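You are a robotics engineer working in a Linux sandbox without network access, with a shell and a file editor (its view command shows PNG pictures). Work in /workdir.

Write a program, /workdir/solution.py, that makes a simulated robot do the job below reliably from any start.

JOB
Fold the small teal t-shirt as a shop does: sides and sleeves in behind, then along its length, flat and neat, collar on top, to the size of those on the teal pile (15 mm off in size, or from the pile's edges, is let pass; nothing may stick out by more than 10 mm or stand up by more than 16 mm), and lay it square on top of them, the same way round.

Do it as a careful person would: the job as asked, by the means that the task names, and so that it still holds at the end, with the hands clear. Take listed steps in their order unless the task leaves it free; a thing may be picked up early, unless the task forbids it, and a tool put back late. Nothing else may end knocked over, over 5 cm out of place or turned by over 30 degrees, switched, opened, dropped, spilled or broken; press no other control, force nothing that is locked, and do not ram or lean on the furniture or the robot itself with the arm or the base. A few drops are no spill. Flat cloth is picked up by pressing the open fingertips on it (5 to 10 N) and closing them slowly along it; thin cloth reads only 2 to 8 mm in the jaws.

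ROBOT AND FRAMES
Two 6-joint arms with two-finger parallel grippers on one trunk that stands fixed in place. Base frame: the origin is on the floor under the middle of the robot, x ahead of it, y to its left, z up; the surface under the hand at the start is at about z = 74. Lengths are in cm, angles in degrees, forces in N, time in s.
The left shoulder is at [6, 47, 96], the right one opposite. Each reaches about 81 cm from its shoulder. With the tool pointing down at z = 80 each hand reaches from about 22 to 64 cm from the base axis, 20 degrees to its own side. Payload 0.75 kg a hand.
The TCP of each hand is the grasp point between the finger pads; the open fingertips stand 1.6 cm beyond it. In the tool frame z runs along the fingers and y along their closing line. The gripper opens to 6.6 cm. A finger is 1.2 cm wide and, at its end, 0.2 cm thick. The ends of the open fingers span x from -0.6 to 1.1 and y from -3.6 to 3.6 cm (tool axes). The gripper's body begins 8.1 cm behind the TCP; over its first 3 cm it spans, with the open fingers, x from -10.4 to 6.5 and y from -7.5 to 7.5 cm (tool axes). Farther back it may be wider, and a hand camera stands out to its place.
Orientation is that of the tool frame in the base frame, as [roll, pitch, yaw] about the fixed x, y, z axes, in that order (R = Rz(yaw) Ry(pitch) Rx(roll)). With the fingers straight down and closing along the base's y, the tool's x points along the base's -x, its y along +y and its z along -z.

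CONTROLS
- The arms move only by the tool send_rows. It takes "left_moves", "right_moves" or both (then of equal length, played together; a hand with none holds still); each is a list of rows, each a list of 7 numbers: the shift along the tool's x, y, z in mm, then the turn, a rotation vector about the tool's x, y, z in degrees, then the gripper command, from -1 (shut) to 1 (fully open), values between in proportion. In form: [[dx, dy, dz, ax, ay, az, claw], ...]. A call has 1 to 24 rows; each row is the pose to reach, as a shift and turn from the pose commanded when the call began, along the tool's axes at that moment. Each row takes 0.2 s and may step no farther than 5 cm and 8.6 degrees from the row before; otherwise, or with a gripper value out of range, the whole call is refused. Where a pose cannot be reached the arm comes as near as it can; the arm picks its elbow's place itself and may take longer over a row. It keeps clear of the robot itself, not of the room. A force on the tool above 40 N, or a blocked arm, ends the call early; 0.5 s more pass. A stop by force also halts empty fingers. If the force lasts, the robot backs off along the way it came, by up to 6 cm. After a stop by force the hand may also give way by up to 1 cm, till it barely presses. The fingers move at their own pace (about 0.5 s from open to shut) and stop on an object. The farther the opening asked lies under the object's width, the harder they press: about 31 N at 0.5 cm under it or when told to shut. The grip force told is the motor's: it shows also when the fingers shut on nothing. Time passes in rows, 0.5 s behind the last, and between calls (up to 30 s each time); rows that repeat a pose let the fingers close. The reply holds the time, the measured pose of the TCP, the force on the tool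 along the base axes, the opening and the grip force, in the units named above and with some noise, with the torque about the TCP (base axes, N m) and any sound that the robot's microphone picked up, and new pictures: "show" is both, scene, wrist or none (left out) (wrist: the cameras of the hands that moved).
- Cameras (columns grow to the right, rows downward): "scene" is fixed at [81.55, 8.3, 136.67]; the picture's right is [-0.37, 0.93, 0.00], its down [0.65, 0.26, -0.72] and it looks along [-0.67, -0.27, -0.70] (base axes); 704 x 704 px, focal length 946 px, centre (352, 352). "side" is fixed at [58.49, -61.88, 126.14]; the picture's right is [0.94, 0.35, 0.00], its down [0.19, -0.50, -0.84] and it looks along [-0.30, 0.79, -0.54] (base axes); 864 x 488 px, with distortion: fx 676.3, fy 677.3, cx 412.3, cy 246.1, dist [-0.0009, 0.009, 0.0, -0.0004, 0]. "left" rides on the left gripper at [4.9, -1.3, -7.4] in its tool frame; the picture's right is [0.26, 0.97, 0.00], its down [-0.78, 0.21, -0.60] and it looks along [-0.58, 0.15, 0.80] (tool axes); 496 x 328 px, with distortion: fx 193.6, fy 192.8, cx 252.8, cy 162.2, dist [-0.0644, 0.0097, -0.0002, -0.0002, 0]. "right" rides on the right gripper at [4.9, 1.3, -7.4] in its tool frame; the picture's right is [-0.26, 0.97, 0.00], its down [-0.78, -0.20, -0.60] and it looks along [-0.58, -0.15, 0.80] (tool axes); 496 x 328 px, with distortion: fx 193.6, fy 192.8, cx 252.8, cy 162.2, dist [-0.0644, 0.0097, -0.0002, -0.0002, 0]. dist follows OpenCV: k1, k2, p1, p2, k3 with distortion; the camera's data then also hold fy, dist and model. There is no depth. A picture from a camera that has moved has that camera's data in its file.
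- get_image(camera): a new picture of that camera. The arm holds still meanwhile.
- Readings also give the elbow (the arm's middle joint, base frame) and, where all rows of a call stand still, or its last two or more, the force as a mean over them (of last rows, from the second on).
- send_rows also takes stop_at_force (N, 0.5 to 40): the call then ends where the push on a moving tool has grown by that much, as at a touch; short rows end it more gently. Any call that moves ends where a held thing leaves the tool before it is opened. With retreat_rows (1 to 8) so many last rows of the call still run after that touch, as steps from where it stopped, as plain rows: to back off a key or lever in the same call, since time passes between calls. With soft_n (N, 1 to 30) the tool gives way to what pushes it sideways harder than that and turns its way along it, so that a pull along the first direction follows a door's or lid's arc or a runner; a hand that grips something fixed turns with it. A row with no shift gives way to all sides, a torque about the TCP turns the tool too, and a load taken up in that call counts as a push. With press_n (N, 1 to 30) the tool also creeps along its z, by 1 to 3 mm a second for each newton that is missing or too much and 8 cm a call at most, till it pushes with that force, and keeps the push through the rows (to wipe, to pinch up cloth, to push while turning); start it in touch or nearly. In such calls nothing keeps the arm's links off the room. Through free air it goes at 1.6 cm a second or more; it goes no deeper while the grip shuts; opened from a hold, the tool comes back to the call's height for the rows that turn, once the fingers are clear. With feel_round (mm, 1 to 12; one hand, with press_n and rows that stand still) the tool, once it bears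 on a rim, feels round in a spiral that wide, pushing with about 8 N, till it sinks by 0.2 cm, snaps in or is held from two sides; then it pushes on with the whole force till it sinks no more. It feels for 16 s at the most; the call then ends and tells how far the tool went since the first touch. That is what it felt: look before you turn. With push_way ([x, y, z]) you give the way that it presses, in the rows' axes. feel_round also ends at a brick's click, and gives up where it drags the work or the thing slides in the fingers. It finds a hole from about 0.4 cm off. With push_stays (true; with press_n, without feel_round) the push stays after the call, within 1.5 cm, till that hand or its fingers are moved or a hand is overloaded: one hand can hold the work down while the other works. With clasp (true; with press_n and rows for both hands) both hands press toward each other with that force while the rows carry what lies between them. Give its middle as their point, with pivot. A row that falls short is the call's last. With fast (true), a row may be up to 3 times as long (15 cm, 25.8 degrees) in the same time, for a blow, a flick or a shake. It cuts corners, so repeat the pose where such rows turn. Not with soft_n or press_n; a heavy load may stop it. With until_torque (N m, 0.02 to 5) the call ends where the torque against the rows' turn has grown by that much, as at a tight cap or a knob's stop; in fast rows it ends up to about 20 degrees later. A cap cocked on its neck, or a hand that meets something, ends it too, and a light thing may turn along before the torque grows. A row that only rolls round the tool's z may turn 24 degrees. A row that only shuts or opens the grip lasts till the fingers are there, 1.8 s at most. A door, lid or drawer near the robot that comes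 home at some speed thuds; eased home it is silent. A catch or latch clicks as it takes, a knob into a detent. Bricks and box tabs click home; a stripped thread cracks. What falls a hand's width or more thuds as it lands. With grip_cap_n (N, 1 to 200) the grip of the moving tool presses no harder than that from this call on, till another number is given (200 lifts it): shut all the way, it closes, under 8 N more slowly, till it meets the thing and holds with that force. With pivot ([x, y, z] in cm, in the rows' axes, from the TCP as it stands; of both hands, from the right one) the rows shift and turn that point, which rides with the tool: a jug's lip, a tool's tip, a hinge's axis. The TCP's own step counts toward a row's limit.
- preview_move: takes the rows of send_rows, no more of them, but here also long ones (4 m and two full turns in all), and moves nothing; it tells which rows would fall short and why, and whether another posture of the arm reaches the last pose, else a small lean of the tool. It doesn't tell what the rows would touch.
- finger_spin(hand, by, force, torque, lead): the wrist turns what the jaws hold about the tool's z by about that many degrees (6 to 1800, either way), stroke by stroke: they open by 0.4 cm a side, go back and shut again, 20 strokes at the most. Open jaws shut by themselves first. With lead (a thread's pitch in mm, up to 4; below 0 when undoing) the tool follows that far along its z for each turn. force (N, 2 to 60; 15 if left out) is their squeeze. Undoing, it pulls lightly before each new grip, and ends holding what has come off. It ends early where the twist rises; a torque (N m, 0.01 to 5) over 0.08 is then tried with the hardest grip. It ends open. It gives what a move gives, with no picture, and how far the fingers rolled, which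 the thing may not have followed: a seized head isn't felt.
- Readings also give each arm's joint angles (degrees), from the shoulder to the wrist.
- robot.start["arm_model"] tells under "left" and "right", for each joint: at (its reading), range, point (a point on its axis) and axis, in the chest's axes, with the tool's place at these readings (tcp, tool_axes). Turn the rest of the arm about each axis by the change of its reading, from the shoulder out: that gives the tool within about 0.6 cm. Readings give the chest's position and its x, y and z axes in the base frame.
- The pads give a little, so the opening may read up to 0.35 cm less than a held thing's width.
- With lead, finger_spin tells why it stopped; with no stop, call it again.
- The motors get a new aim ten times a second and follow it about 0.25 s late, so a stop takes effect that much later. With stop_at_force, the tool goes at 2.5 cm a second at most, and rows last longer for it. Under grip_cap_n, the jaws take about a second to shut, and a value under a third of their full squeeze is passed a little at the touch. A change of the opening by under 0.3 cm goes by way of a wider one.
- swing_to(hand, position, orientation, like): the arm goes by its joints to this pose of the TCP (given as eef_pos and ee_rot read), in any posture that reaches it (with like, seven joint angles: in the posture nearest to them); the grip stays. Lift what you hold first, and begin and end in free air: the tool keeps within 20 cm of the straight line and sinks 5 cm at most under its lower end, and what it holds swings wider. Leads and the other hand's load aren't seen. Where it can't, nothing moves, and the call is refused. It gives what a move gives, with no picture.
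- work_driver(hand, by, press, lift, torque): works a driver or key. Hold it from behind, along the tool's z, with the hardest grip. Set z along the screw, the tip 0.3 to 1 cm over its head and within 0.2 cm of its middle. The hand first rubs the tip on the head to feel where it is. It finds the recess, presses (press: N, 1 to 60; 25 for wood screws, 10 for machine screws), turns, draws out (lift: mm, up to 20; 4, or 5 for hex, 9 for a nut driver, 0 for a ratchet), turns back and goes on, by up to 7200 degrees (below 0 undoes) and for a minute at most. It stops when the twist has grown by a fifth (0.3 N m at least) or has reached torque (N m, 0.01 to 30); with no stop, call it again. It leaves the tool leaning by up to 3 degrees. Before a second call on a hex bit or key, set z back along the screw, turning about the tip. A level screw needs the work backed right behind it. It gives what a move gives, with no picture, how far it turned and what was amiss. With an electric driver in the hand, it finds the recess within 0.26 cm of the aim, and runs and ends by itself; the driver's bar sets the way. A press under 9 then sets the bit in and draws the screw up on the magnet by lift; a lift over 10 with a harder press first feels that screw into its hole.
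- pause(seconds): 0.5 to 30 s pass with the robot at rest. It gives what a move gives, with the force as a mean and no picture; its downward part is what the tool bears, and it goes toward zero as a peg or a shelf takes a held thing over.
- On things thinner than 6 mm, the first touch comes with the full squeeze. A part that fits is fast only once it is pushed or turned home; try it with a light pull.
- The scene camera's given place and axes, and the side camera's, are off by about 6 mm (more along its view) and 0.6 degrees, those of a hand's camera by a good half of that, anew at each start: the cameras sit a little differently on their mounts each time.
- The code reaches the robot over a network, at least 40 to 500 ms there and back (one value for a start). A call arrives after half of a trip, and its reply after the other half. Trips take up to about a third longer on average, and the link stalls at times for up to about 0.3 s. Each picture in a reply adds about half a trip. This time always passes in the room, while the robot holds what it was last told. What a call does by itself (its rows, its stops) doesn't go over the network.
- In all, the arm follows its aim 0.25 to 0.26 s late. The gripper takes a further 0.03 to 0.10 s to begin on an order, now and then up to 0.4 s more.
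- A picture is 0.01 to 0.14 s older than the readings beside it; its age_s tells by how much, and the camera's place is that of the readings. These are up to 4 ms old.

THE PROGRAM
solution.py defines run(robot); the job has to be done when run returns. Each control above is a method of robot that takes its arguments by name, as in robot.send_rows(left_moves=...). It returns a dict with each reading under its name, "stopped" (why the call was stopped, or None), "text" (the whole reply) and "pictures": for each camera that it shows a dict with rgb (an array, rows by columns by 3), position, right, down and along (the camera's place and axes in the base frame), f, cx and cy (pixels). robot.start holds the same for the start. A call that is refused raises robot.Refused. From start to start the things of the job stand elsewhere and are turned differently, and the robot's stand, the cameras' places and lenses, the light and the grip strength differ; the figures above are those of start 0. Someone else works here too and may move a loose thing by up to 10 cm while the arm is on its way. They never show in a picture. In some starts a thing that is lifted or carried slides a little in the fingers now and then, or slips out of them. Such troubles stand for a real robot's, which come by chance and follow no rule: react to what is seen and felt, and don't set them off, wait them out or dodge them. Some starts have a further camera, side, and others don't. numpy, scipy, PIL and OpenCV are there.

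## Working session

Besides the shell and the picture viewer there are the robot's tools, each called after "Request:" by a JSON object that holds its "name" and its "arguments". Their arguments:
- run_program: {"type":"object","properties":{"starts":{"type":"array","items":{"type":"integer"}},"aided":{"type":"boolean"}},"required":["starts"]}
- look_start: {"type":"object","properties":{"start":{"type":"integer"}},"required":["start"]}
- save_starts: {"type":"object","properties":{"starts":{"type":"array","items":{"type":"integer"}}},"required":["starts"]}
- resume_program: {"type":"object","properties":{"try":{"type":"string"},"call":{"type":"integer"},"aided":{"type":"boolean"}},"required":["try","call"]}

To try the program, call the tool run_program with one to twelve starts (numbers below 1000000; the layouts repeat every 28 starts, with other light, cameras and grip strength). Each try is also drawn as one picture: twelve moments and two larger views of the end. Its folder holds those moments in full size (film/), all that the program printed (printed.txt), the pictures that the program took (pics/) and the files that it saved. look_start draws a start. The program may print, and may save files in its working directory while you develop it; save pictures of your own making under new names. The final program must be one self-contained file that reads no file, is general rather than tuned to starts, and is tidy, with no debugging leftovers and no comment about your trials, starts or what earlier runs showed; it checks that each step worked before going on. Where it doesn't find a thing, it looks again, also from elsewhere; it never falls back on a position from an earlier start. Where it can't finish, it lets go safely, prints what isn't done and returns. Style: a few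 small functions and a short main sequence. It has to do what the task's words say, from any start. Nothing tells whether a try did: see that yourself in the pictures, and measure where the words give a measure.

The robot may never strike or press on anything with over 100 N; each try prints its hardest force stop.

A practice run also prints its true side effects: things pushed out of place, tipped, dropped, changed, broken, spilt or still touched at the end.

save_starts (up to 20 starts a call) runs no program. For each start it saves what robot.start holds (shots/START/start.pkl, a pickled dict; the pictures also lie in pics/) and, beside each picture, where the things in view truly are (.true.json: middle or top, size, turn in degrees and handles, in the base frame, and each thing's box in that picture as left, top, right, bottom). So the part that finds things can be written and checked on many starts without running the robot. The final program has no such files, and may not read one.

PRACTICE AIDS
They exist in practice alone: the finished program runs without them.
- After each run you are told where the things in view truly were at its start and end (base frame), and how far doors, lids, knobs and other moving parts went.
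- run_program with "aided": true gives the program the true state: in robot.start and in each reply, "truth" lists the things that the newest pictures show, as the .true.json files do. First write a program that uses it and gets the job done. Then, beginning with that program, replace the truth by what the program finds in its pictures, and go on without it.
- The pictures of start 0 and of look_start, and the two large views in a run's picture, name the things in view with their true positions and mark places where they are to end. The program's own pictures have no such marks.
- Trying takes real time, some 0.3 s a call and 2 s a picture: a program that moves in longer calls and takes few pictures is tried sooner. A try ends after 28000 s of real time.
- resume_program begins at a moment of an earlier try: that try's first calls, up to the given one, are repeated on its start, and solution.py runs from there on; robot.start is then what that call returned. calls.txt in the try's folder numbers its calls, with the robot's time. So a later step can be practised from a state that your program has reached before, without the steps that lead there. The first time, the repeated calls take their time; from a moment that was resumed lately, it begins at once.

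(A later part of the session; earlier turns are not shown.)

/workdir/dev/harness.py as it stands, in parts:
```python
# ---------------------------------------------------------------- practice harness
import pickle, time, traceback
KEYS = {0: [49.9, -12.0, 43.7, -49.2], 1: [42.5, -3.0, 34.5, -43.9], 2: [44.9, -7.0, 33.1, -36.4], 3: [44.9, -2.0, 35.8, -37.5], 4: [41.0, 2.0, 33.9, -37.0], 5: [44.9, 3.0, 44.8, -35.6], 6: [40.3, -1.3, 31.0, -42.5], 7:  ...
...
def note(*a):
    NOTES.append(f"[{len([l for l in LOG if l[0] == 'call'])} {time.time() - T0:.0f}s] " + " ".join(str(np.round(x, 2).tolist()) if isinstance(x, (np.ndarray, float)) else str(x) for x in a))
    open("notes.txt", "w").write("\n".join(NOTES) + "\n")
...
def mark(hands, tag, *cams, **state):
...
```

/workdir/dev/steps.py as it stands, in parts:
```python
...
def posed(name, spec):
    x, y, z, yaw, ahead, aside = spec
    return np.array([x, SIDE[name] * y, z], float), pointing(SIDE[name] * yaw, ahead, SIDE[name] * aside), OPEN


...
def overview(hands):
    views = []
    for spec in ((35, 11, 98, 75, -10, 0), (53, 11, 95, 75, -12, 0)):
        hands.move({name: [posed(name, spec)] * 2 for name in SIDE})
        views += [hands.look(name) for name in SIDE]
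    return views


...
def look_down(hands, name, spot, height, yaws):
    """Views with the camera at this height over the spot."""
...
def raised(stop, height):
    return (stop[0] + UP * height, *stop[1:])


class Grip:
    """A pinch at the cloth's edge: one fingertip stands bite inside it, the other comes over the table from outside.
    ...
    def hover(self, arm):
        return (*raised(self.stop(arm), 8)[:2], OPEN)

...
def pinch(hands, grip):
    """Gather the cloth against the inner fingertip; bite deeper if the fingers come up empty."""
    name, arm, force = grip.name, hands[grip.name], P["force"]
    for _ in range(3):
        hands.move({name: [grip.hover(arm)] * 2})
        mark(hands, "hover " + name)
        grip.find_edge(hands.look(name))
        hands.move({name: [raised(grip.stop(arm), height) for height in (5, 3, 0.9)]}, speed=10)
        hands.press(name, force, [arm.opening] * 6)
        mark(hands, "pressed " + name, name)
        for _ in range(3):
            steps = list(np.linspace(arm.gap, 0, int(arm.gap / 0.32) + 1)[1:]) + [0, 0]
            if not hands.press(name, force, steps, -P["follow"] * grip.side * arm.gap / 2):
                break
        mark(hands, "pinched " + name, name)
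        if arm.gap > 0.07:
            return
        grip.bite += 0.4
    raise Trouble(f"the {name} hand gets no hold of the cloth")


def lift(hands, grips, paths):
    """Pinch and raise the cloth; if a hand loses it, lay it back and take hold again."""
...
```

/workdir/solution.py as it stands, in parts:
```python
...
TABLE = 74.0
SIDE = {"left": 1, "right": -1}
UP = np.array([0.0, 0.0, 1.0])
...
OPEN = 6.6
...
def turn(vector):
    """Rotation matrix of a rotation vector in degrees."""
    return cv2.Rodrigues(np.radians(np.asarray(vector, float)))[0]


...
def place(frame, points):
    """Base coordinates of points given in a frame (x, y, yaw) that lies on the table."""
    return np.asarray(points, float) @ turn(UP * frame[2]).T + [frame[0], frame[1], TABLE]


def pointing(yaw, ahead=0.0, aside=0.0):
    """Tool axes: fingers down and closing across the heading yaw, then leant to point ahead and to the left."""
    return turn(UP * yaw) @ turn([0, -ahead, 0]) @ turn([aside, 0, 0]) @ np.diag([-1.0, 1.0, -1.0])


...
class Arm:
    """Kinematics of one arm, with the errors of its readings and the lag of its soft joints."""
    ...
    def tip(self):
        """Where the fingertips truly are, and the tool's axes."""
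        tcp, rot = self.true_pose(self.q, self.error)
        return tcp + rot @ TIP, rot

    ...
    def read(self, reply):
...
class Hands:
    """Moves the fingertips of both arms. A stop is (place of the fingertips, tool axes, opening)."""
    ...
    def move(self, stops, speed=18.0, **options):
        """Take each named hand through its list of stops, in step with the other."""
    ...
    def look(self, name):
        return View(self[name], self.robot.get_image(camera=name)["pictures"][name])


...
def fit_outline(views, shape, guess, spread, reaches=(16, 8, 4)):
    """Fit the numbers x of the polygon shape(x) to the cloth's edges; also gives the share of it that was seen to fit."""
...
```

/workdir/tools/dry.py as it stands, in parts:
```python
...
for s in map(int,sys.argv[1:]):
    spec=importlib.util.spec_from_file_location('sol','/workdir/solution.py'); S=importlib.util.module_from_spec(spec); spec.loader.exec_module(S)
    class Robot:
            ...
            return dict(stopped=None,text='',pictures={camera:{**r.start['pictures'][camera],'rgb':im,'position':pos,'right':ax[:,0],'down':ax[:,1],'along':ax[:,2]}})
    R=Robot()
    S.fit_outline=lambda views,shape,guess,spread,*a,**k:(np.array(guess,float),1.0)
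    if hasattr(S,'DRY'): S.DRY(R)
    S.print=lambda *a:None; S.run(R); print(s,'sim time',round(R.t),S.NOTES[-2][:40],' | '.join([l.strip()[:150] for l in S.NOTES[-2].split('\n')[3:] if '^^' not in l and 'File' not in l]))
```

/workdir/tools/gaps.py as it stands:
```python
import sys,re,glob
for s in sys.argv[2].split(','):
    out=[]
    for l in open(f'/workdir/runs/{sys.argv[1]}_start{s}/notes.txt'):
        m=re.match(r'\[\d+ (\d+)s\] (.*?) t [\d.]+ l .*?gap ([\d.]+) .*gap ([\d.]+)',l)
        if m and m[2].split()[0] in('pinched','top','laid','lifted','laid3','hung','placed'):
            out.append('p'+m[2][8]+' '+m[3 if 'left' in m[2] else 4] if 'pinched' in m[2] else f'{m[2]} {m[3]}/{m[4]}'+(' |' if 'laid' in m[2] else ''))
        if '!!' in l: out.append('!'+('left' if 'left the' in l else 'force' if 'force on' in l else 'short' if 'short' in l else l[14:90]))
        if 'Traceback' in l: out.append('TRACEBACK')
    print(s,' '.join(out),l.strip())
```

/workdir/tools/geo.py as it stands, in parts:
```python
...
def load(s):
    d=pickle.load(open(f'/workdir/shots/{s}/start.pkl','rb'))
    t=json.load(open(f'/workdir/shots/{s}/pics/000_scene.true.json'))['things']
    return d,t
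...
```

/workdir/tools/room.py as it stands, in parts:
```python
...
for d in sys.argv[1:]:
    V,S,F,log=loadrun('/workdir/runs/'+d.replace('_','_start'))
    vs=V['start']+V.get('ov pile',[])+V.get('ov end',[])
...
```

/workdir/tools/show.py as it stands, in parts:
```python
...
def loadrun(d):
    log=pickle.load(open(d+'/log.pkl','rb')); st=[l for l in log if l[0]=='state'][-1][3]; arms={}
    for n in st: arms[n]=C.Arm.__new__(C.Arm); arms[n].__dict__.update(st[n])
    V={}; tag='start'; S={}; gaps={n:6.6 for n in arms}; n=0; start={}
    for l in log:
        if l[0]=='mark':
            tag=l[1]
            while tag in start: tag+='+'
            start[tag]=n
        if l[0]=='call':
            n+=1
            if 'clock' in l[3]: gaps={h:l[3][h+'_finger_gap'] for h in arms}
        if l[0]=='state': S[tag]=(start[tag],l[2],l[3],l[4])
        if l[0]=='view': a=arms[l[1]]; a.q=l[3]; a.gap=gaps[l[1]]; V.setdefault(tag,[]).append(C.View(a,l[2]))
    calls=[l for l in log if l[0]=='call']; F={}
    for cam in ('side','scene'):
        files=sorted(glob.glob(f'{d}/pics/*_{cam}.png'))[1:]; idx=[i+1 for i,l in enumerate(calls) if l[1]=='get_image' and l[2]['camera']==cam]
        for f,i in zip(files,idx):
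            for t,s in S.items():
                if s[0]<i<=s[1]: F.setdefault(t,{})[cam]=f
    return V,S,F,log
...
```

View /workdir/tmp/a.png

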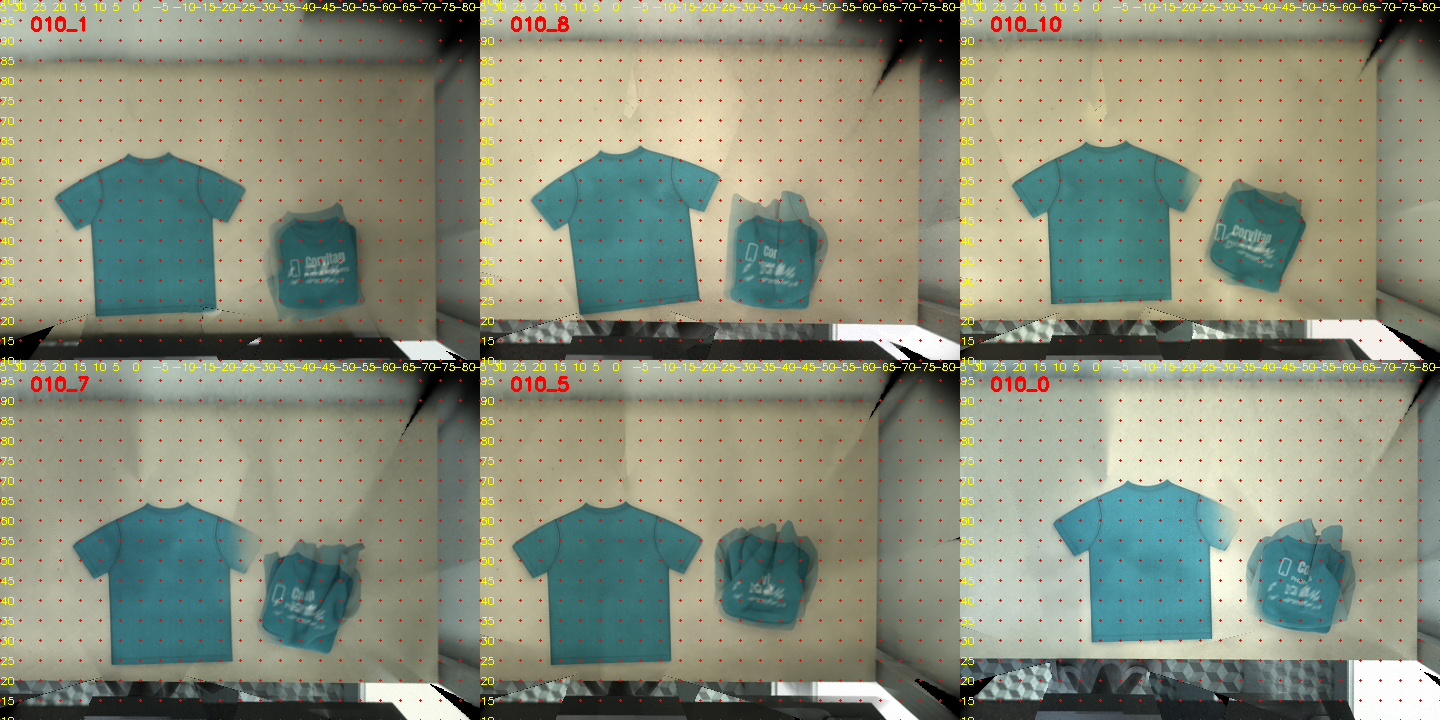

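```bash
cd /workdir && cat > tools/build.py <<'E'
"""build.py parts(comma, in dev/) [RUN_START tag] [k=v ...]: writes solution.py, with the program's state at that tag for resume_program."""
import sys,pickle,base64
args=[a for a in sys.argv[2:] if '=' not in a]; kv=[a for a in sys.argv[2:] if '=' in a]
src=''.join(open(f'/workdir/dev/{p}.py').read() for p in ['core','steps','harness']+sys.argv[1].split(','))
if args:
    log=pickle.load(open('/workdir/runs/'+args[0].replace('_','_start',1)+'/log.pkl','rb'))
    st=[l for l in log if l[0]=='state' and l[1]==args[1]][-1]
    src+=f'\nRESUME = pickle.loads(base64.b64decode({base64.b64encode(pickle.dumps((st[1],st[3],st[4])))!r}))\n'; print('resume at call',st[2],st[4].keys())
src+=f'\nP.update({", ".join(kv)})\n'
open('/workdir/solution.py','w').write(src)
E
python - <<'E'
s=open('dev/harness.py').read()
s=s.replace("import pickle, time, traceback","import pickle, time, traceback, base64\nRESUME = None")
s+='''def resumed(robot):
    hands = Hands.__new__(Hands); hands.robot = robot; hands.arms = {}
    for n, d in RESUME[1].items():
        hands.arms[n] = Arm.__new__(Arm); hands.arms[n].__dict__.update(d)
    return hands
'''
open('dev/harness.py','w').write(s)
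s=open('dev/steps.py').read()
s=s.replace("""        grip.bite += 0.4
""","""        grip.bite += 0.4
        hands.move({name: [(*raised(arm.tip(), 4), 0)]})
""")
open('dev/steps.py','w').write(s)
s=open('tools/dry.py').read()
s=s.replace("    R=Robot()\n","    R=Robot()\n    if getattr(S,'RESUME',0):\n        for n in R.A: R.A[n].q=S.RESUME[1][n]['q']\n")
open('tools/dry.py','w').write(s)
E
cat > dev/e8.py <<'E'


def fold_length(hands, x):
    frame = x[:3]; grips = []
    for n, w in (("left", x[6]), ("right", x[4])):
        v = w - P["lin"]
        grips.append(Grip(n, place(frame, (41.75 - 0.416 * v, SIDE[n] * v, 0.4)), frame[2] - SIDE[n] * P["lh"], SIDE[n], P["lb"], P["ldip"]))
    hands.move({g.name: [g.hover(hands[g.name])] for g in grips})
    back = -turn(UP * frame[2])[:, 0]
    def arc(g, across, up, opening=0):
        start = g.edge - g.out * g.bite
        r = (place(frame, (P["uf"], 0, 0)) - start) @ back; t = (across + 1) / 2
        p = start + back * 2 * t * r + UP * (up * r + t * P["llay"])
        return p, turn(-UP * g.side * (180 - 2 * P["lh"]) * t) @ g.stop(hands[g.name])[1], opening
    lift(hands, grips, lambda: {g.name: [arc(g, -0.9, 0.25)] for g in grips})
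    A = P["apex"]
    hands.move({g.name: [arc(g, *d) for d in ((-0.5, 0.8 * A), (0, A))] for g in grips}, speed=10)
    mark(hands, "top3", "side", "scene", "left", "right")
    hands.move({g.name: [arc(g, *d) for d in ((0.45, 0.6 * A),)] for g in grips}, speed=10)
    mark(hands, "mid3", "side", "scene", "left", "right")
    hands.move({g.name: [arc(g, *d) for d in ((0.8, 0.15 * A), (1, 0))] for g in grips}, speed=10)
    mark(hands, "laid3", "left", "right", "side", "scene")
    stops = {}
    for g in grips:
        p, R, _ = arc(g, 1, 0); out = g.out - 2 * back * (g.out @ back)
        stops[g.name] = [(p + out * a + UP * h, R, 2.6) for a, h in ((0.2, 0.1), (0.8, 0.3), (2.8, 1), (3, 6))]
    hands.move(stops, speed=7)
    hands.move({n: [(np.array([36, SIDE[n] * 13, 92.]), pointing(-SIDE[n] * 60, 15), OPEN)] for n in SIDE})
    return np.r_[place(frame, (P["uf"] - 0.6, (x[5] + x[6] - x[3] - x[4]) / 4, 0))[:2], frame[2] - 180]

def packet_outline(x):
    return place(x, [(0, x[3], 1), (x[5], x[4], 0.8), (x[5], -x[4], 0.8), (0, -x[3], 1)])

def tow_path(start, yaw, pile):
    """Places and headings of the point about which the packet turns."""
    R = P["orbit"]; centre = np.r_[pile[:2], 0]
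    pivot = np.r_[start[:2], 0] - turn(UP * yaw)[:, 0] * P["trail"]
    d = pivot - centre; a0 = np.degrees(np.arctan2(d[1], d[0]) - np.arccos(min(1, R / np.linalg.norm(d))))
    path = [(pivot, h) for h in np.linspace(yaw, a0 - 90, 4)[1:]]
    path += [(centre + turn(UP * a)[:, 0] * R, a - 90) for a in np.linspace(a0, pile[2], 6)]
    return path

def transfer(hands, x, pile):
    n = "right"; frame = x[:3]; bite = P["tb"]; yaw = frame[2] + 180
    g = Grip(n, place(frame, (0, 0, 1.0)), yaw + 90, -1, bite, P["tdip"])
    hands.move({"left": [(np.array([30, 22, 92.]), pointing(-55, 45), OPEN)], n: [raised(g.hover(hands[n]), 6)]})
    R0 = g.stop(hands[n])[1]; rot = lambda h: turn(UP * (h - yaw)) @ R0
    start = place(frame, (bite, 0, P["tz"]))
    lift(hands, [g], lambda: {n: [(start, R0, 0)]})
    mark(hands, "held", "side", "scene", "left")
    path = tow_path(start, yaw, pile)
    stop = lambda p, h, trail, z: (p + turn(UP * h)[:, 0] * trail + UP * (TABLE + z), rot(h), 0)
    hands.move({n: [stop(p, h, P["trail"], P["tz"]) for p, h in path[:4]]}, speed=10)
    mark(hands, "towed", "side", "scene", "left", "right")
    hands.move({n: [stop(p, h, P["trail"], P["tz"]) for p, h in path[4:]]}, speed=10)
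    hands.move({"left": [(np.array([48, -6, 92.]), pointing(-70, 55), OPEN)]})
    mark(hands, "round", "side", "scene", "left", "right")
    p, h = path[-1]; top = 6.1
    hands.move({n: [stop(p, h - a, P["trail"] - k * P["short3"], P["tz"] + k * (top + P["over"] - P["tz"])) for a, k in ((15, 0.5), (30, 1), (50, 1), (70, 1), (90, 1))]}, speed=8)
    mark(hands, "behind", "side", "scene", "left", "right")
    R = rot(h - 90); end = -10.2 + bite + P["tend"]
    hands.move({n: [(place(pile, (2, 0, top + P["over"])), R, 0)]}, speed=8)
    mark(hands, "draped", "side", "scene", "left", "right")
    hands.move({n: [(place(pile, (a, 0, top + z)), R, 0) for a, z in ((end + 2, 2.5), (end, 1.5))]}, speed=6)
    mark(hands, "placed", "side", "scene", "left", "right")
    hands.move({n: [(place(pile, (end - a, 0, top + z)), R, 3.5) for a, z in ((0.3, 1.7), (1.2, 2.2), (bite + 1, 3.2), (bite + 1, 9))]}, speed=6)

P = dict(force=4, follow=1.3, spare=1.3, su=27.0, sb=1.4, hu=1.5, hb=2.2, short=(0.8, 0.4), lay=(1.3, 0.7), roll=30, brush=2,
         lb=1.8, lin=0.7, ldip=2.5, lh=55, uf=19.2, llay=2.0, apex=0.65, tb=4, tdip=4, tend=0, tz=2.5, orbit=23, trail=13, short3=3, over=3)
def experiment(robot):
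    note(P)
    hands = resumed(robot); tag, _, state = RESUME
    hands.look("right"); t = max(robot.truth[1:], key=lambda t: t["centre"][2]) if len(robot.truth) > 1 else None
    pile = np.array(P["pile"], float)
    if tag == "fit fold1":
        f = fold_length(hands, state["fit"])
        mark(hands, "ov packet")
        x, share = fit_outline(overview(hands), packet_outline, np.r_[f, 9, 9, 20], [5, 5, 10, 2, 2, 3], (24, 16, 8, 4))
        note("packet", f, x, share); mark(hands, "fit packet", "side", "scene", outline=packet_outline(x), x=x, pile=pile)
    else: x = state["x"]
    transfer(hands, x, pile)
    mark(hands, "ov end")
    look_down(hands, "right", place(pile, (0, 0, 8)), 24, (-90, 0))
    mark(hands, "end", "left")
    hands.move({n: [posed(n, (45, 20, 104, 0, 0, 0))] for n in SIDE})
    mark(hands, "done", "side", "scene")
E
python tools/build.py side,e8 010_8 "fit fold1" "pile=(35,-37.4,-5)" && python tools/dry.py 8 && cut -c1-170 tmp/dry/notes.txt | grep -v truth; sed -n 100,106p runs/010_start8/calls.txt
```

```text
resume at call 103 dict_keys(['fit'])
8 sim time 96 [90 2s]       truth [[25.3, -19.5, 74.2] 
[0 0s] {'force': 4, 'follow': 1.3, 'spare': 1.3, 'su': 27.0, 'sb': 1.4, 'hu': 1.5, 'hb': 2.2, 'short': (0.8, 0.4), 'lay': (1.3, 0.7), 'roll': 30, 'brush': 2, 'lb': 1.8, '
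[3 0s] hover left t 6.8 l [62.9, 8.57, 81.99] err [0.02, 0.05, -0.01] gap 6.6 Fz 0 r [64.14, -7.95, 82.02] err [-0.08, -0.0, 0.02] gap 6.6 Fz 0
[7 0s] pressed left t 10.8 l [62.97, 8.46, 74.96] err [0.09, -0.06, 0.06] gap 3.1 Fz 0 r [64.14, -7.95, 82.02] err [-0.08, -0.0, 0.02] gap 6.6 Fz 0
[9 0s] pinched left t 13.8 l [61.4, 7.16, 75.09] err [-1.48, -1.36, 0.19] gap 0.3 Fz 0 r [64.14, -7.95, 82.02] err [-0.08, -0.0, 0.02] gap 6.6 Fz 0
[10 0s] hover right t 15.0 l [61.4, 7.16, 75.09] err [-1.48, -1.36, 0.19] gap 0.3 Fz 0 r [64.21, -7.95, 82.0] err [-0.0, -0.0, -0.0] gap 6.6 Fz 0
[14 1s] pressed right t 19.0 l [61.4, 7.16, 75.09] err [-1.48, -1.36, 0.19] gap 0.3 Fz 0 r [64.31, -7.9, 74.98] err [0.1, 0.05, 0.08] gap 3.1 Fz 0
[16 1s] pinched right t 22.0 l [61.4, 7.16, 75.09] err [-1.48, -1.36, 0.19] gap 0.3 Fz 0 r [62.54, -6.87, 75.02] err [-1.68, 1.07, 0.12] gap 0.3 Fz 0
[22 1s] top3 t 26.4 l [44.14, 5.47, 87.95] err [-0.09, -0.18, 1.01] gap 0.3 Fz 0 r [45.56, -8.62, 87.72] err [-0.08, 0.13, 0.93] gap 0.3 Fz 0
[27 1s] mid3 t 28.2 l [36.16, 4.79, 82.72] err [-0.12, -0.08, -0.05] gap 0.3 Fz 0 r [37.49, -9.52, 82.37] err [-0.31, -0.0, -0.31] gap 0.3 Fz 0
[32 1s] laid3 t 30.2 l [26.3, 3.94, 76.11] err [-0.25, 0.02, -0.29] gap 0.3 Fz 0 r [27.82, -10.57, 76.14] err [-0.39, -0.12, -0.26] gap 0.3 Fz 0
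[34 1s] ov packet t 36.0 l [36.28, 12.79, 92.95] err [0.28, -0.21, 0.95] gap 6.6 Fz 0 r [36.13, -12.76, 92.1] err [0.13, 0.24, 0.1] gap 6.6 Fz 0
[40 1s] packet [44.33, -1.49, -174.42] [44.33, -1.49, -174.42, 9.0, 9.0, 20.0] 1.0
[42 1s] fit packet t 43.8 l [52.98, 11.05, 94.48] err [-0.02, 0.05, -0.52] gap 6.6 Fz 0 r [53.18, -10.92, 94.95] err [0.18, 0.08, -0.05] gap 6.6 Fz 0
[45 1s] hover right t 52.6 l [29.91, 21.99, 92.26] err [-0.09, -0.01, 0.26] gap 6.6 Fz 0 r [42.79, -1.97, 81.56] err [-0.04, -0.16, -0.44] gap 6.6 Fz 0
[49 2s] pressed right t 56.6 l [29.91, 21.99, 92.26] err [-0.09, -0.01, 0.26] gap 6.6 Fz 0 r [42.54, -1.95, 74.41] err [-0.28, -0.15, -0.49] gap 5.3 Fz 0
[51 2s] pinched right t 61.0 l [29.91, 21.99, 92.26] err [-0.09, -0.01, 0.26] gap 6.6 Fz 0 r [39.15, -2.43, 74.58] err [-3.67, -0.63, -0.32] gap 0.3 Fz 0
[55 2s] held t 62.4 l [29.91, 21.99, 92.26] err [-0.09, -0.01, 0.26] gap 6.6 Fz 0 r [40.36, -1.89, 76.39] err [0.01, -0.02, -0.11] gap 0.3 Fz 0
[60 2s] towed t 67.8 l [29.91, 21.99, 92.26] err [-0.09, -0.01, 0.26] gap 6.6 Fz 0 r [59.14, -26.99, 76.5] err [0.0, -0.33, -0.0] gap 0.3 Fz 0
[66 2s] round t 74.4 l [47.99, -6.27, 92.24] err [-0.01, -0.27, 0.24] gap 6.6 Fz 0 r [56.96, -52.68, 77.52] err [0.19, -0.33, 1.02] gap 0.3 Fz 0
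[71 2s] behind t 78.8 l [47.99, -6.27, 92.24] err [-0.01, -0.27, 0.24] gap 6.6 Fz 0 r [48.14, -38.43, 83.24] err [0.19, 0.1, 0.14] gap 0.3 Fz 0
[76 2s] draped t 81.0 l [47.99, -6.27, 92.24] err [-0.01, -0.27, 0.24] gap 6.6 Fz 0 r [37.01, -37.44, 83.48] err [0.02, 0.13, 0.38] gap 0.3 Fz 0
[81 2s] placed t 83.4 l [47.99, -6.27, 92.24] err [-0.01, -0.27, 0.24] gap 6.6 Fz 0 r [28.87, -36.71, 81.85] err [0.04, 0.15, 0.25] gap 0.3 Fz 0
[82 2s] ov end t 86.4 l [47.99, -6.27, 92.24] err [-0.01, -0.27, 0.24] gap 6.6 Fz 0 r [24.12, -36.09, 89.64] err [0.28, 0.33, 0.54] gap 3.5 Fz 0
[87 2s] end t 92.4 l [47.99, -6.27, 92.24] err [-0.01, -0.27, 0.24] gap 6.6 Fz 0 r [38.26, -38.67, 96.55] err [0.24, 0.03, 0.22] gap 6.6 Fz 0
[90 2s] done t 96.2 l [45.17, 19.95, 104.12] err [0.17, -0.05, 0.12] gap 6.6 Fz 0 r [45.09, -19.93, 104.25] err [0.09, 0.07, 0.25] gap 6.6 Fz 0
[90 2s] end
100 152.1 s get_image
101 154.2 s send_rows
102 154.3 s get_image
103 154.5 s get_image
104 156.4 s send_rows
105 158.2 s send_rows
106 159.2 s send_rows
```

Request:
{"name": "resume_program", "arguments": {"try": "010_start8", "call": 103, "aided": true}}

```text
start 8: the program ran to its end; ended at 256 s after 90 calls; force stops 0; side effects: none; picture: runs/011_start8/film.png
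truly, at the start (base frame, cm): small teal t-shirt middle [43.6, -1.8, 74.2], its own corners (two of the hem, then the upper outer ends) [[25.3, -19.5, 74.2], [21.2, 10.3, 74.3], [50.5, 22.3, 74.3], [56.7, -23.3, 74.3]], the middle of its top edge [61.4, 0.6, 74.2], 100% lying open; folded teal t-shirt middle [35.0, -37.4, 79.1], turned -95.0 degrees; folded teal t-shirt middle [34.4, -37.4, 77.0], turned -94.0 degrees; folded teal t-shirt middle [34.9, -38.0, 75.0], turned -96.0 degrees
truly, at the end (base frame, cm): small teal t-shirt middle [35.4, -37.3, 80.9], its own corners (two of the hem, then the upper outer ends) [[43.4, -31.8, 75.8], [44.3, -36.6, 76.3], [34.3, -36.1, 82.3], [36.1, -36.5, 82.5]], the middle of its top edge [42.7, -36.2, 81.6], 22% lying open; folded teal t-shirt middle [27.6, -36.8, 79.1], turned -92.0 degrees; folded teal t-shirt middle [30.8, -37.1, 77.0], turned -91.0 degrees; folded teal t-shirt middle [31.9, -37.7, 75.0], turned -94.0 degrees
```

```bash
cd /workdir; ls -t runs | head -1; d=$(ls -t runs | head -1); ls runs/$d runs/$d/pics | head -20; cut -c1-200 runs/$d/notes.txt
```

```text
011_start8
runs/011_start8:
calls.txt
film
film.png
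log.pkl
notes.txt
pics
printed.txt
solution.py

runs/011_start8/pics:
127_right.json
127_right.png
128_right.json
128_right.png
132_left.json
132_left.png
135_left.json
135_left.png
137_left.json
[0 484s] {'force': 4, 'follow': 1.3, 'spare': 1.3, 'su': 27.0, 'sb': 1.4, 'hu': 1.5, 'hb': 2.2, 'short': (0.8, 0.4), 'lay': (1.3, 0.7), 'roll': 30, 'brush': 2, 'lb': 1.8, 'lin': 0.7, 'ldip': 2.5, 'lh'
[3 492s] hover left t 161.3 l [62.75, 8.45, 80.98] err [-0.13, -0.07, -1.02] gap 6.59 Fz -3.0 r [64.44, -7.66, 82.22] err [0.23, 0.29, 0.22] gap 6.56 Fz 3.0
[4 493s] edge shift -0.35
[7 513s] pressed left t 164.9 l [63.13, 8.09, 74.69] err [0.52, -0.21, -0.21] gap 3.14 Fz 8.1 r [64.46, -7.65, 82.2] err [0.25, 0.3, 0.2] gap 6.56 Fz 2.1
[7 513s]       truth [[28.0, -6.3, 75.8], [27.5, 1.4, 75.2], [56.3, -2.4, 77.1], [55.1, 2.0, 75.7]] [63.9, 1.4, 74.2] 77.5
[9 536s] pinched left t 167.9 l [62.59, 7.34, 74.74] err [-0.03, -0.95, -0.16] gap 0.26 Fz 6.9 r [64.49, -7.64, 82.23] err [0.27, 0.31, 0.23] gap 6.56 Fz 1.6
[9 536s]       truth [[28.5, -5.8, 75.8], [28.2, 2.0, 75.2], [56.9, -2.3, 77.0], [55.8, 2.2, 75.7]] [64.5, 1.4, 74.2] 77.5
[10 544s] hover right t 169.1 l [62.59, 7.35, 74.74] err [-0.02, -0.95, -0.16] gap 0.26 Fz 6.9 r [64.02, -8.04, 81.28] err [-0.2, -0.09, -0.72] gap 6.56 Fz -4.8
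[11 547s] edge shift -0.25
[14 580s] pressed right t 173.0 l [62.54, 7.3, 74.77] err [-0.07, -1.0, -0.13] gap 0.26 Fz 6.3 r [64.18, -7.44, 74.65] err [0.18, 0.38, -0.25] gap 3.1 Fz 8.5
[14 580s]       truth [[28.6, -5.8, 75.8], [28.2, 1.9, 75.2], [57.0, -2.2, 77.1], [55.8, 2.2, 75.7]] [64.6, 1.7, 74.2] 77.6
[16 608s] pinched right t 175.9 l [62.53, 7.29, 74.76] err [-0.08, -1.0, -0.14] gap 0.26 Fz 7.1 r [63.82, -6.73, 74.67] err [-0.18, 1.09, -0.23] gap 0.22 Fz 7.4
[16 608s]       truth [[29.6, -6.2, 75.6], [29.1, 1.3, 75.2], [58.1, -2.3, 77.0], [56.6, 2.1, 75.7]] [64.9, 1.8, 74.2] 77.5
[22 649s] top3 t 180.0 l [44.16, 5.46, 87.21] err [-0.09, 0.01, 0.46] gap 0.22 Fz -2.7 r [45.77, -8.34, 87.68] err [0.14, 0.27, 1.03] gap 0.22 Fz -4.9
[22 649s]       truth [[29.4, -6.3, 75.7], [29.0, 1.4, 75.2], [40.5, -2.1, 75.2], [40.9, -2.4, 78.8]] [47.3, -0.1, 85.8] 88.6
[27 671s] mid3 t 182.4 l [36.33, 4.44, 83.15] err [-0.1, -0.24, 0.49] gap 0.22 Fz -0.7 r [37.64, -9.25, 83.24] err [-0.23, 0.12, 0.64] gap 0.22 Fz -0.9
[27 671s]       truth [[29.4, -6.3, 75.7], [29.0, 1.4, 75.2], [40.2, -2.4, 74.5], [38.5, -2.2, 75.2]] [39.4, -1.2, 81.2] 84.4
[32 699s] laid3 t 184.9 l [27.2, 3.67, 76.55] err [0.34, -0.08, 0.15] gap 0.22 Fz 3.3 r [28.5, -10.32, 76.74] err [0.1, -0.03, 0.34] gap 0.22 Fz 2.7
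[32 699s]       truth [[25.1, -6.3, 75.9], [25.3, 1.5, 75.2], [35.9, -3.3, 74.5], [34.2, -2.7, 74.7]] [26.2, -2.8, 76.5] 78.7
[34 720s] ov packet t 191.2 l [35.86, 13.01, 92.15] err [-0.14, 0.01, 0.15] gap 6.59 Fz -4.6 r [35.77, -13.4, 92.12] err [-0.23, -0.4, 0.12] gap 6.59 Fz -1.8
[40 731s] packet [44.33, -1.49, -174.42] [43.16, -3.44, -179.65, 9.27, 9.66, 19.31] 0.89
[42 734s] fit packet t 199.1 l [52.95, 11.19, 95.72] err [-0.05, 0.19, 0.72] gap 6.59 Fz -1.8 r [53.26, -11.22, 94.69] err [0.26, -0.22, -0.31] gap 6.59 Fz -4.1
[42 734s]       truth [[25.1, -6.3, 75.7], [25.3, 1.3, 75.1], [35.9, -3.3, 74.5], [34.3, -2.7, 74.7]] [26.1, -3.0, 74.7] 77.8
[45 743s] hover right t 208.0 l [29.76, 21.82, 92.5] err [-0.24, -0.18, 0.5] gap 6.59 Fz -0.7 r [41.51, -3.65, 82.69] err [-0.14, -0.01, 0.69] gap 6.59 Fz 2.9
[46 744s] edge shift -0.35
[49 765s] pressed right t 212.0 l [29.73, 21.86, 92.45] err [-0.27, -0.14, 0.45] gap 6.59 Fz -1.0 r [41.24, -3.87, 74.49] err [-0.06, -0.22, -0.41] gap 5.31 Fz 7.2
[49 765s]       truth [[25.1, -6.2, 75.7], [25.3, 1.3, 75.1], [35.9, -3.3, 74.4], [34.3, -2.7, 74.5]] [26.1, -3.0, 74.6] 77.7
[51 812s] pinched right t 216.4 l [29.68, 21.89, 92.44] err [-0.32, -0.11, 0.44] gap 6.59 Fz -0.5 r [38.9, -4.02, 74.58] err [-2.4, -0.37, -0.32] gap 0.77 Fz 6.9
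[51 812s]       truth [[25.0, -6.2, 75.7], [25.3, 1.3, 75.0], [35.8, -3.4, 74.5], [34.1, -2.8, 74.5]] [26.3, -3.1, 74.6] 78.0
[55 834s] held t 217.9 l [29.66, 21.89, 92.43] err [-0.34, -0.11, 0.43] gap 6.59 Fz -0.9 r [37.77, -3.72, 76.33] err [-1.39, -0.25, -0.17] gap 0.74 Fz -4.4
[55 834s]       truth [[23.5, -6.0, 75.7], [24.1, 1.7, 75.1], [34.4, -3.3, 74.5], [32.7, -2.7, 74.5]] [24.8, -2.7, 74.6] 78.8
[60 889s] towed t 223.1 l [29.65, 21.89, 92.43] err [-0.35, -0.11, 0.43] gap 6.59 Fz -0.9 r [58.32, -25.37, 77.15] err [-0.38, 0.35, 0.65] gap 0.7 Fz 1.5
[60 889s]       truth [[45.0, -18.7, 75.7], [49.7, -12.7, 75.1], [55.8, -22.6, 75.0], [54.7, -21.2, 74.7]] [48.0, -16.9, 74.6] 79.8
[66 972s] round t 230.3 l [47.91, -5.53, 91.62] err [-0.09, 0.47, -0.38] gap 6.59 Fz 0.4 r [56.95, -52.34, 76.23] err [0.17, 0.01, -0.27] gap 0.67 Fz -5.2
[66 972s]       truth [[55.9, -36.5, 75.7], [63.4, -37.3, 75.1], [58.0, -47.8, 74.7], [58.7, -46.0, 74.5]] [59.0, -38.1, 74.6] 78.9
[71 1052s] behind t 235.7 l [47.97, -5.64, 91.65] err [-0.03, 0.36, -0.35] gap 6.59 Fz 1.5 r [47.98, -38.7, 83.27] err [0.03, -0.17, 0.17] gap 0.61 Fz -0.4
[71 1052s]       truth [[57.1, -34.4, 75.4], [58.9, -42.2, 75.1], [50.6, -38.5, 79.5], [51.9, -39.2, 78.5]] [58.1, -38.0, 75.5] 85.8
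[76 1089s] draped t 238.6 l [47.91, -5.69, 91.64] err [-0.09, 0.31, -0.36] gap 6.59 Fz 0.9 r [37.2, -37.59, 83.26] err [0.2, -0.02, 0.16] gap 0.61 Fz -2.8
[76 1089s]       truth [[51.3, -33.0, 76.1], [50.9, -38.2, 75.3], [41.7, -36.9, 81.6], [43.5, -37.4, 81.1]] [50.4, -37.7, 78.7] 85.7
[81 1130s] placed t 241.7 l [47.92, -5.71, 91.6] err [-0.08, 0.29, -0.4] gap 6.59 Fz 0.9 r [29.2, -36.74, 81.85] err [0.38, 0.12, 0.25] gap 0.64 Fz 1.2
[81 1130s]       truth [[43.9, -31.9, 76.4], [44.2, -36.5, 76.8], [33.9, -36.0, 81.9], [35.8, -36.5, 82.3]] [42.8, -36.8, 81.6] 84.7
[82 1157s] ov end t 245.2 l [47.92, -5.72, 91.59] err [-0.08, 0.28, -0.41] gap 6.59 Fz 0.5 r [23.51, -36.45, 89.11] err [-0.33, -0.03, 0.01] gap 3.46 Fz -5.2
[87 1165s] end t 251.1 l [47.92, -5.74, 91.55] err [-0.08, 0.26, -0.45] gap 6.59 Fz 1.0 r [38.14, -38.74, 96.51] err [0.13, -0.04, 0.18] gap 6.56 Fz -1.7
[87 1165s]       truth [[43.4, -31.8, 75.8], [44.3, -36.6, 76.3], [34.3, -36.1, 82.3], [36.1, -36.5, 82.5]] [42.7, -36.2, 81.6] 84.6
[90 1173s] done t 255.3 l [45.22, 19.69, 104.36] err [0.22, -0.31, 0.36] gap 6.59 Fz -7.1 r [45.16, -19.73, 104.03] err [0.16, 0.27, 0.03] gap 6.56 Fz -6.8
[90 1173s]       truth [[43.4, -31.8, 75.8], [44.3, -36.6, 76.3], [34.3, -36.1, 82.3], [36.1, -36.5, 82.5]] [42.7, -36.2, 81.6] 84.6
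[90 1173s] end
```

```bash
cd /workdir && sed -i "s/files=sorted(glob.glob(f'{d}\/pics\/\*_{cam}.png'))\[1:\]; idx=\(.*\)$/idx=\1; files=sorted(glob.glob(f'{d}\/pics\/*_{cam}.png'))[-len(idx):]/" tools/show.py && python tools/show.py tmp/a.png 4 480 011 8 top3:side@42,-2,79,18 mid3:side@40,-2,78,18 laid3:side@36,-2,76,18 "ov:ov packet@20,47,-20,16,75" "fit packet:side@34,-3,75,15" held:side@34,-3,75,15 towed:side@55,-22,76,15 round:left behind:side@46,-38,79,18 behind:left draped:side@40,-38,79,18 done:side@36,-38,79,18
```

```text
(no output)
```

View /workdir/tmp/a.png

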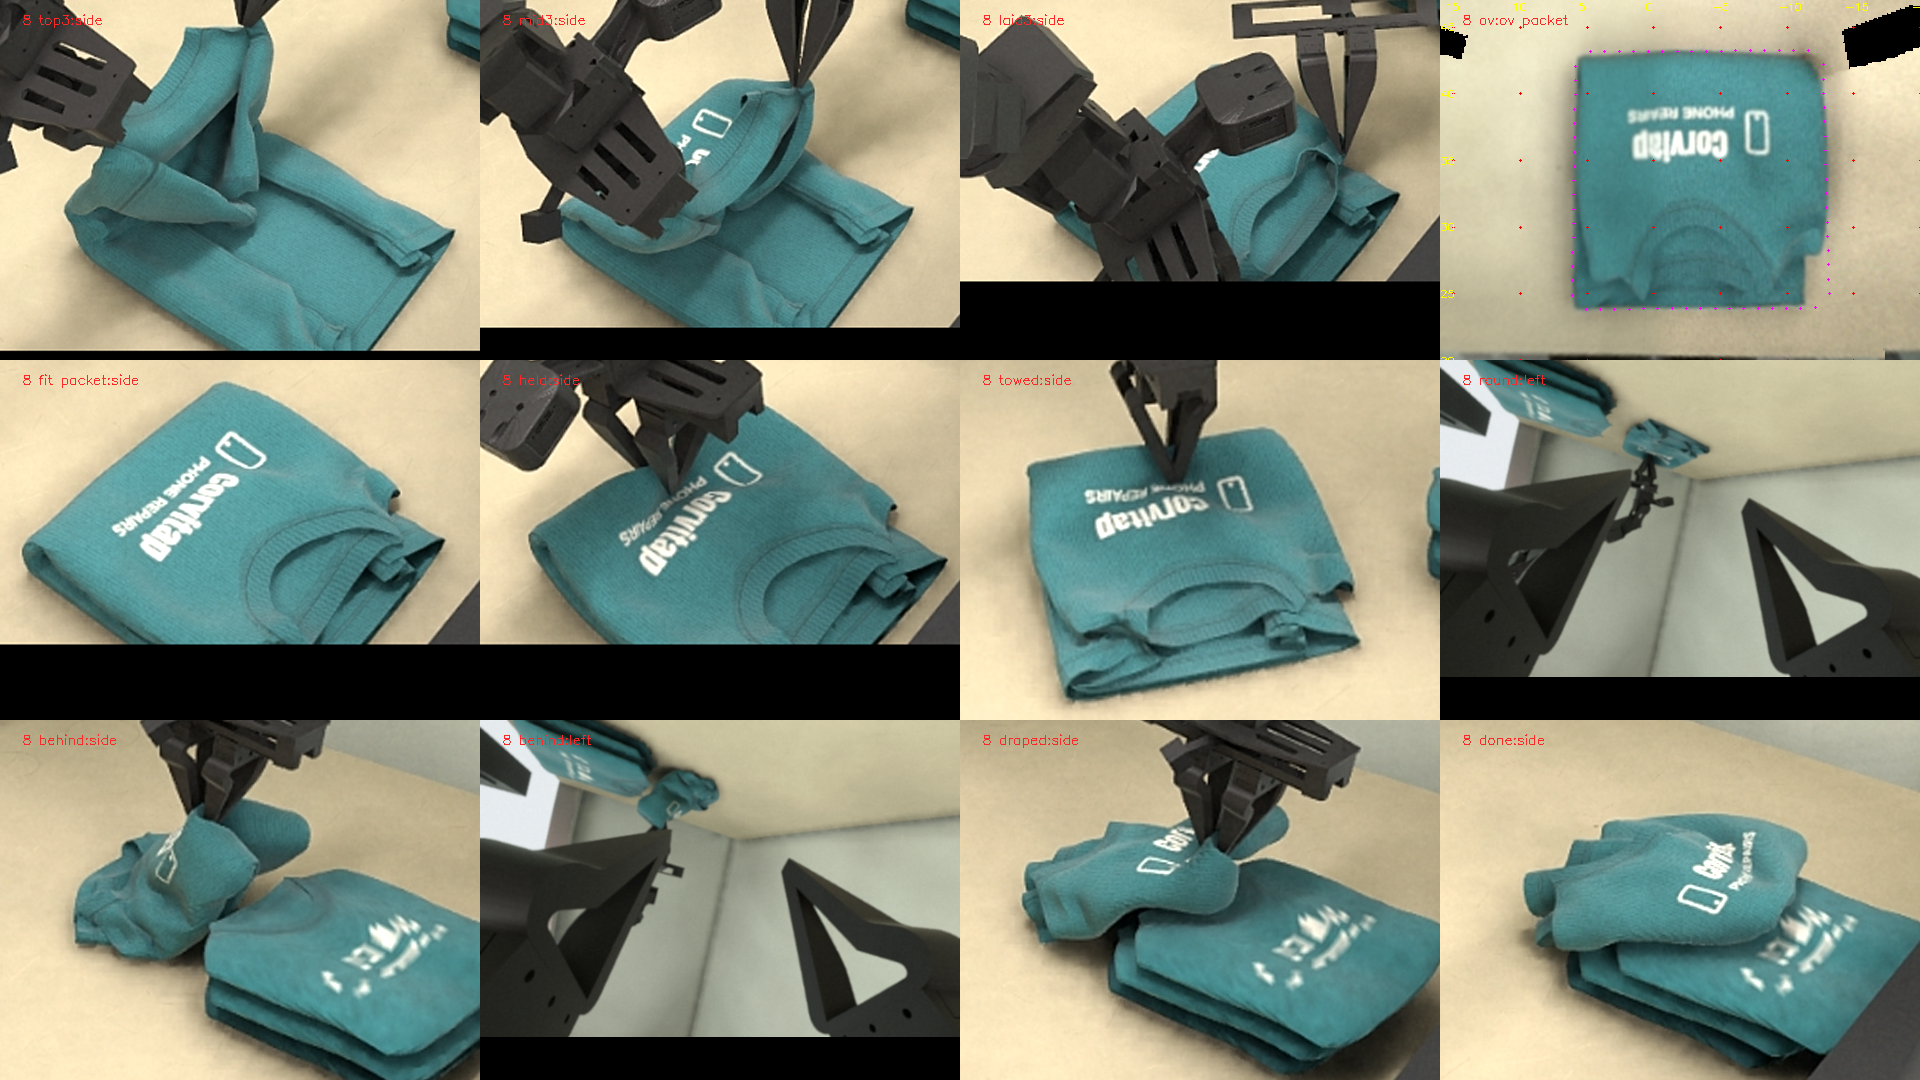

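```bash
cd /workdir && cat > dev/e9.py <<'E'


def transfer(hands, x, pile):
    n = "right"; frame = x[:3]; bite = P["tb"]; lean = P["lean"]; v = P["voff"]
    g = Grip(n, place(frame, (0, v, 1.0)), frame[2] + 90, 1, bite, P["tdip"])
    def stop(arm):
        span = min(OPEN, g.bite + P["spare"])
        return np.r_[(g.edge + g.out * (span / 2 - g.bite))[:2], TABLE], turn(-g.ahead * g.side * g.dip) @ pointing(g.yaw, lean), span
    g.stop = stop
    hands.move({"left": [(np.array([50, 24, 92.]), pointing(0), OPEN), (np.array([56, 20, 84.]), pointing(-115, 45), OPEN)], n: [raised(g.hover(hands[n]), 8)] * 2})
    Rl = lambda t: turn(UP * frame[2]) @ turn([0, t * P["pitch"], 0]) @ pointing(90, lean)
    lift(hands, [g], lambda: {n: [(place(frame, (bite + 1.5, v, 3)), Rl(0), 0)]})
    k = P["peel"]
    hands.move({n: [(place(frame, (bite + a * k, v, h)), Rl(t), 0) for a, h, t in ((6, 6, 0.7), (10, 9, 1))]}, speed=10)
    mark(hands, "half", "side", "scene", "left")
    hands.move({n: [(place(frame, (bite + a * k, v, h)), Rl(t), 0) for a, h, t in ((13, 15, 0.5), (13, 22, 0))]}, speed=10)
    mark(hands, "hung", "side", "scene", "left")
    R = pointing(pile[2] - 90, lean); top = 6.1; L = 17.5
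    far = place(pile, (15, -v, 25))
    hands.move({n: [((hands[n].tip()[0] + far) / 2 + UP * 2, pointing((frame[2] + pile[2]) / 2, lean), 0), (far, R, 0), (place(pile, (15, -v, top + L - 3)), R, 0)]}, speed=14)
    mark(hands, "behind", "side", "scene")
    end = -7.5
    Rt = lambda t: turn(UP * pile[2]) @ turn([0, -t * P["tlean"], 0]) @ pointing(-90, lean)
    hands.move({n: [(place(pile, (a, -v, top + h)), Rt(t), 0) for a, h, t in ((8, L - 4, 0), (3, L - 7, 0.2), (-2, L - 11, 0.6))]}, speed=8)
    mark(hands, "draped", "side", "scene")
    hands.move({n: [(place(pile, (a, -v, top + h)), Rt(1), 0) for a, h in ((end + 2, 3.5), (end, 2))]}, speed=6)
    hands.move({n: [(place(pile, (end - a, -v, top + h)), Rt(1), 3.5) for a, h in ((0.3, 2.1), (1.2, 2.4), (4, 3.4), (4, 9))]}, speed=6)

P = dict(force=4, follow=1.3, spare=1.3, tb=4, tdip=4, tlean=0, lean=42, voff=2.5, peel=1, pitch=0)
def experiment(robot):
    note(P)
    hands = resumed(robot); tag, _, state = RESUME
    pile = state["pile"]
    transfer(hands, state["x"], pile)
    mark(hands, "ov end")
    look_down(hands, "right", place(pile, (0, 0, 8)), 24, (-90, 0))
    mark(hands, "done", "side", "scene")
E
python tools/build.py e9 010_8 "fit packet" && python tools/dry.py 8 | cut -c1-600
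```

```text
resume at call 146 dict_keys(['outline', 'x', 'pile'])
8 sim time 53 [34 1s]       truth [[25.3, -19.5, 74.2] 
```

Request:
{"name": "resume_program", "arguments": {"try": "010_start8", "call": 146, "aided": true}}

```text
start 8: the program ran to its end; ended at 254 s after 34 calls; force stops 0; side effects: none; picture: runs/012_start8/film.png
truly, at the start (base frame, cm): small teal t-shirt middle [43.6, -1.8, 74.2], its own corners (two of the hem, then the upper outer ends) [[25.3, -19.5, 74.2], [21.2, 10.3, 74.3], [50.5, 22.3, 74.3], [56.7, -23.3, 74.3]], the middle of its top edge [61.4, 0.6, 74.2], 100% lying open; folded teal t-shirt middle [35.0, -37.4, 79.1], turned -95.0 degrees; folded teal t-shirt middle [34.4, -37.4, 77.0], turned -94.0 degrees; folded teal t-shirt middle [34.9, -38.0, 75.0], turned -96.0 degrees
truly, at the end (base frame, cm): small teal t-shirt middle [34.5, -38.0, 81.4], its own corners (two of the hem, then the upper outer ends) [[44.0, -30.9, 79.6], [38.7, -45.9, 80.9], [39.0, -35.6, 80.7], [37.0, -41.5, 81.6]], the middle of its top edge [43.5, -42.5, 80.4], 31% lying open; folded teal t-shirt middle [35.0, -37.4, 79.1], turned -95.0 degrees; folded teal t-shirt middle [34.4, -37.4, 77.0], turned -94.0 degrees; folded teal t-shirt middle [34.9, -38.0, 75.0], turned -96.0 degrees
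```

```bash
cd /workdir; python tools/build.py e9 010_8 "fit packet" lean=0 voff=0
```

```text
resume at call 146 dict_keys(['outline', 'x', 'pile'])
```

Request:
{"name": "resume_program", "arguments": {"try": "010_start8", "call": 146, "aided": true}}

```text
start 8: the program ran to its end; ended at 252 s after 34 calls; force stops 0; side effects: none; picture: runs/013_start8/film.png
truly, at the start (base frame, cm): small teal t-shirt middle [43.6, -1.8, 74.2], its own corners (two of the hem, then the upper outer ends) [[25.3, -19.5, 74.2], [21.2, 10.3, 74.3], [50.5, 22.3, 74.3], [56.7, -23.3, 74.3]], the middle of its top edge [61.4, 0.6, 74.2], 100% lying open; folded teal t-shirt middle [35.0, -37.4, 79.1], turned -95.0 degrees; folded teal t-shirt middle [34.4, -37.4, 77.0], turned -94.0 degrees; folded teal t-shirt middle [34.9, -38.0, 75.0], turned -96.0 degrees
truly, at the end (base frame, cm): small teal t-shirt middle [35.8, -36.8, 81.8], its own corners (two of the hem, then the upper outer ends) [[43.7, -28.7, 79.8], [43.7, -44.3, 80.1], [41.6, -33.9, 80.2], [40.3, -39.2, 81.0]], the middle of its top edge [44.1, -37.2, 80.3], 28% lying open; folded teal t-shirt middle [35.0, -37.4, 79.1], turned -95.0 degrees; folded teal t-shirt middle [34.4, -37.4, 77.0], turned -94.0 degrees; folded teal t-shirt middle [34.9, -38.0, 75.0], turned -96.0 degrees
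```

```bash
cd /workdir; python tools/gaps.py 012 8;  python tools/gaps.py 013 8; python tools/show.py tmp/a.png 4 400 x 012_8,013_8 "pinched right:right@100,40,400,265" half:side@50,-1,79,15 half:scene@50,-1,79,15 hung:side@56,0,87,17 hung:scene@56,0,87,17 behind:side@50,-38,86,17 draped:side@38,-38,81,15 done:side@36,-38,80,15
```

```text
8 pr 0.64 hung 6.59/0.61 [34 567s] end
8 pr 0.67 hung 6.59/0.61 [34 306s] end
```

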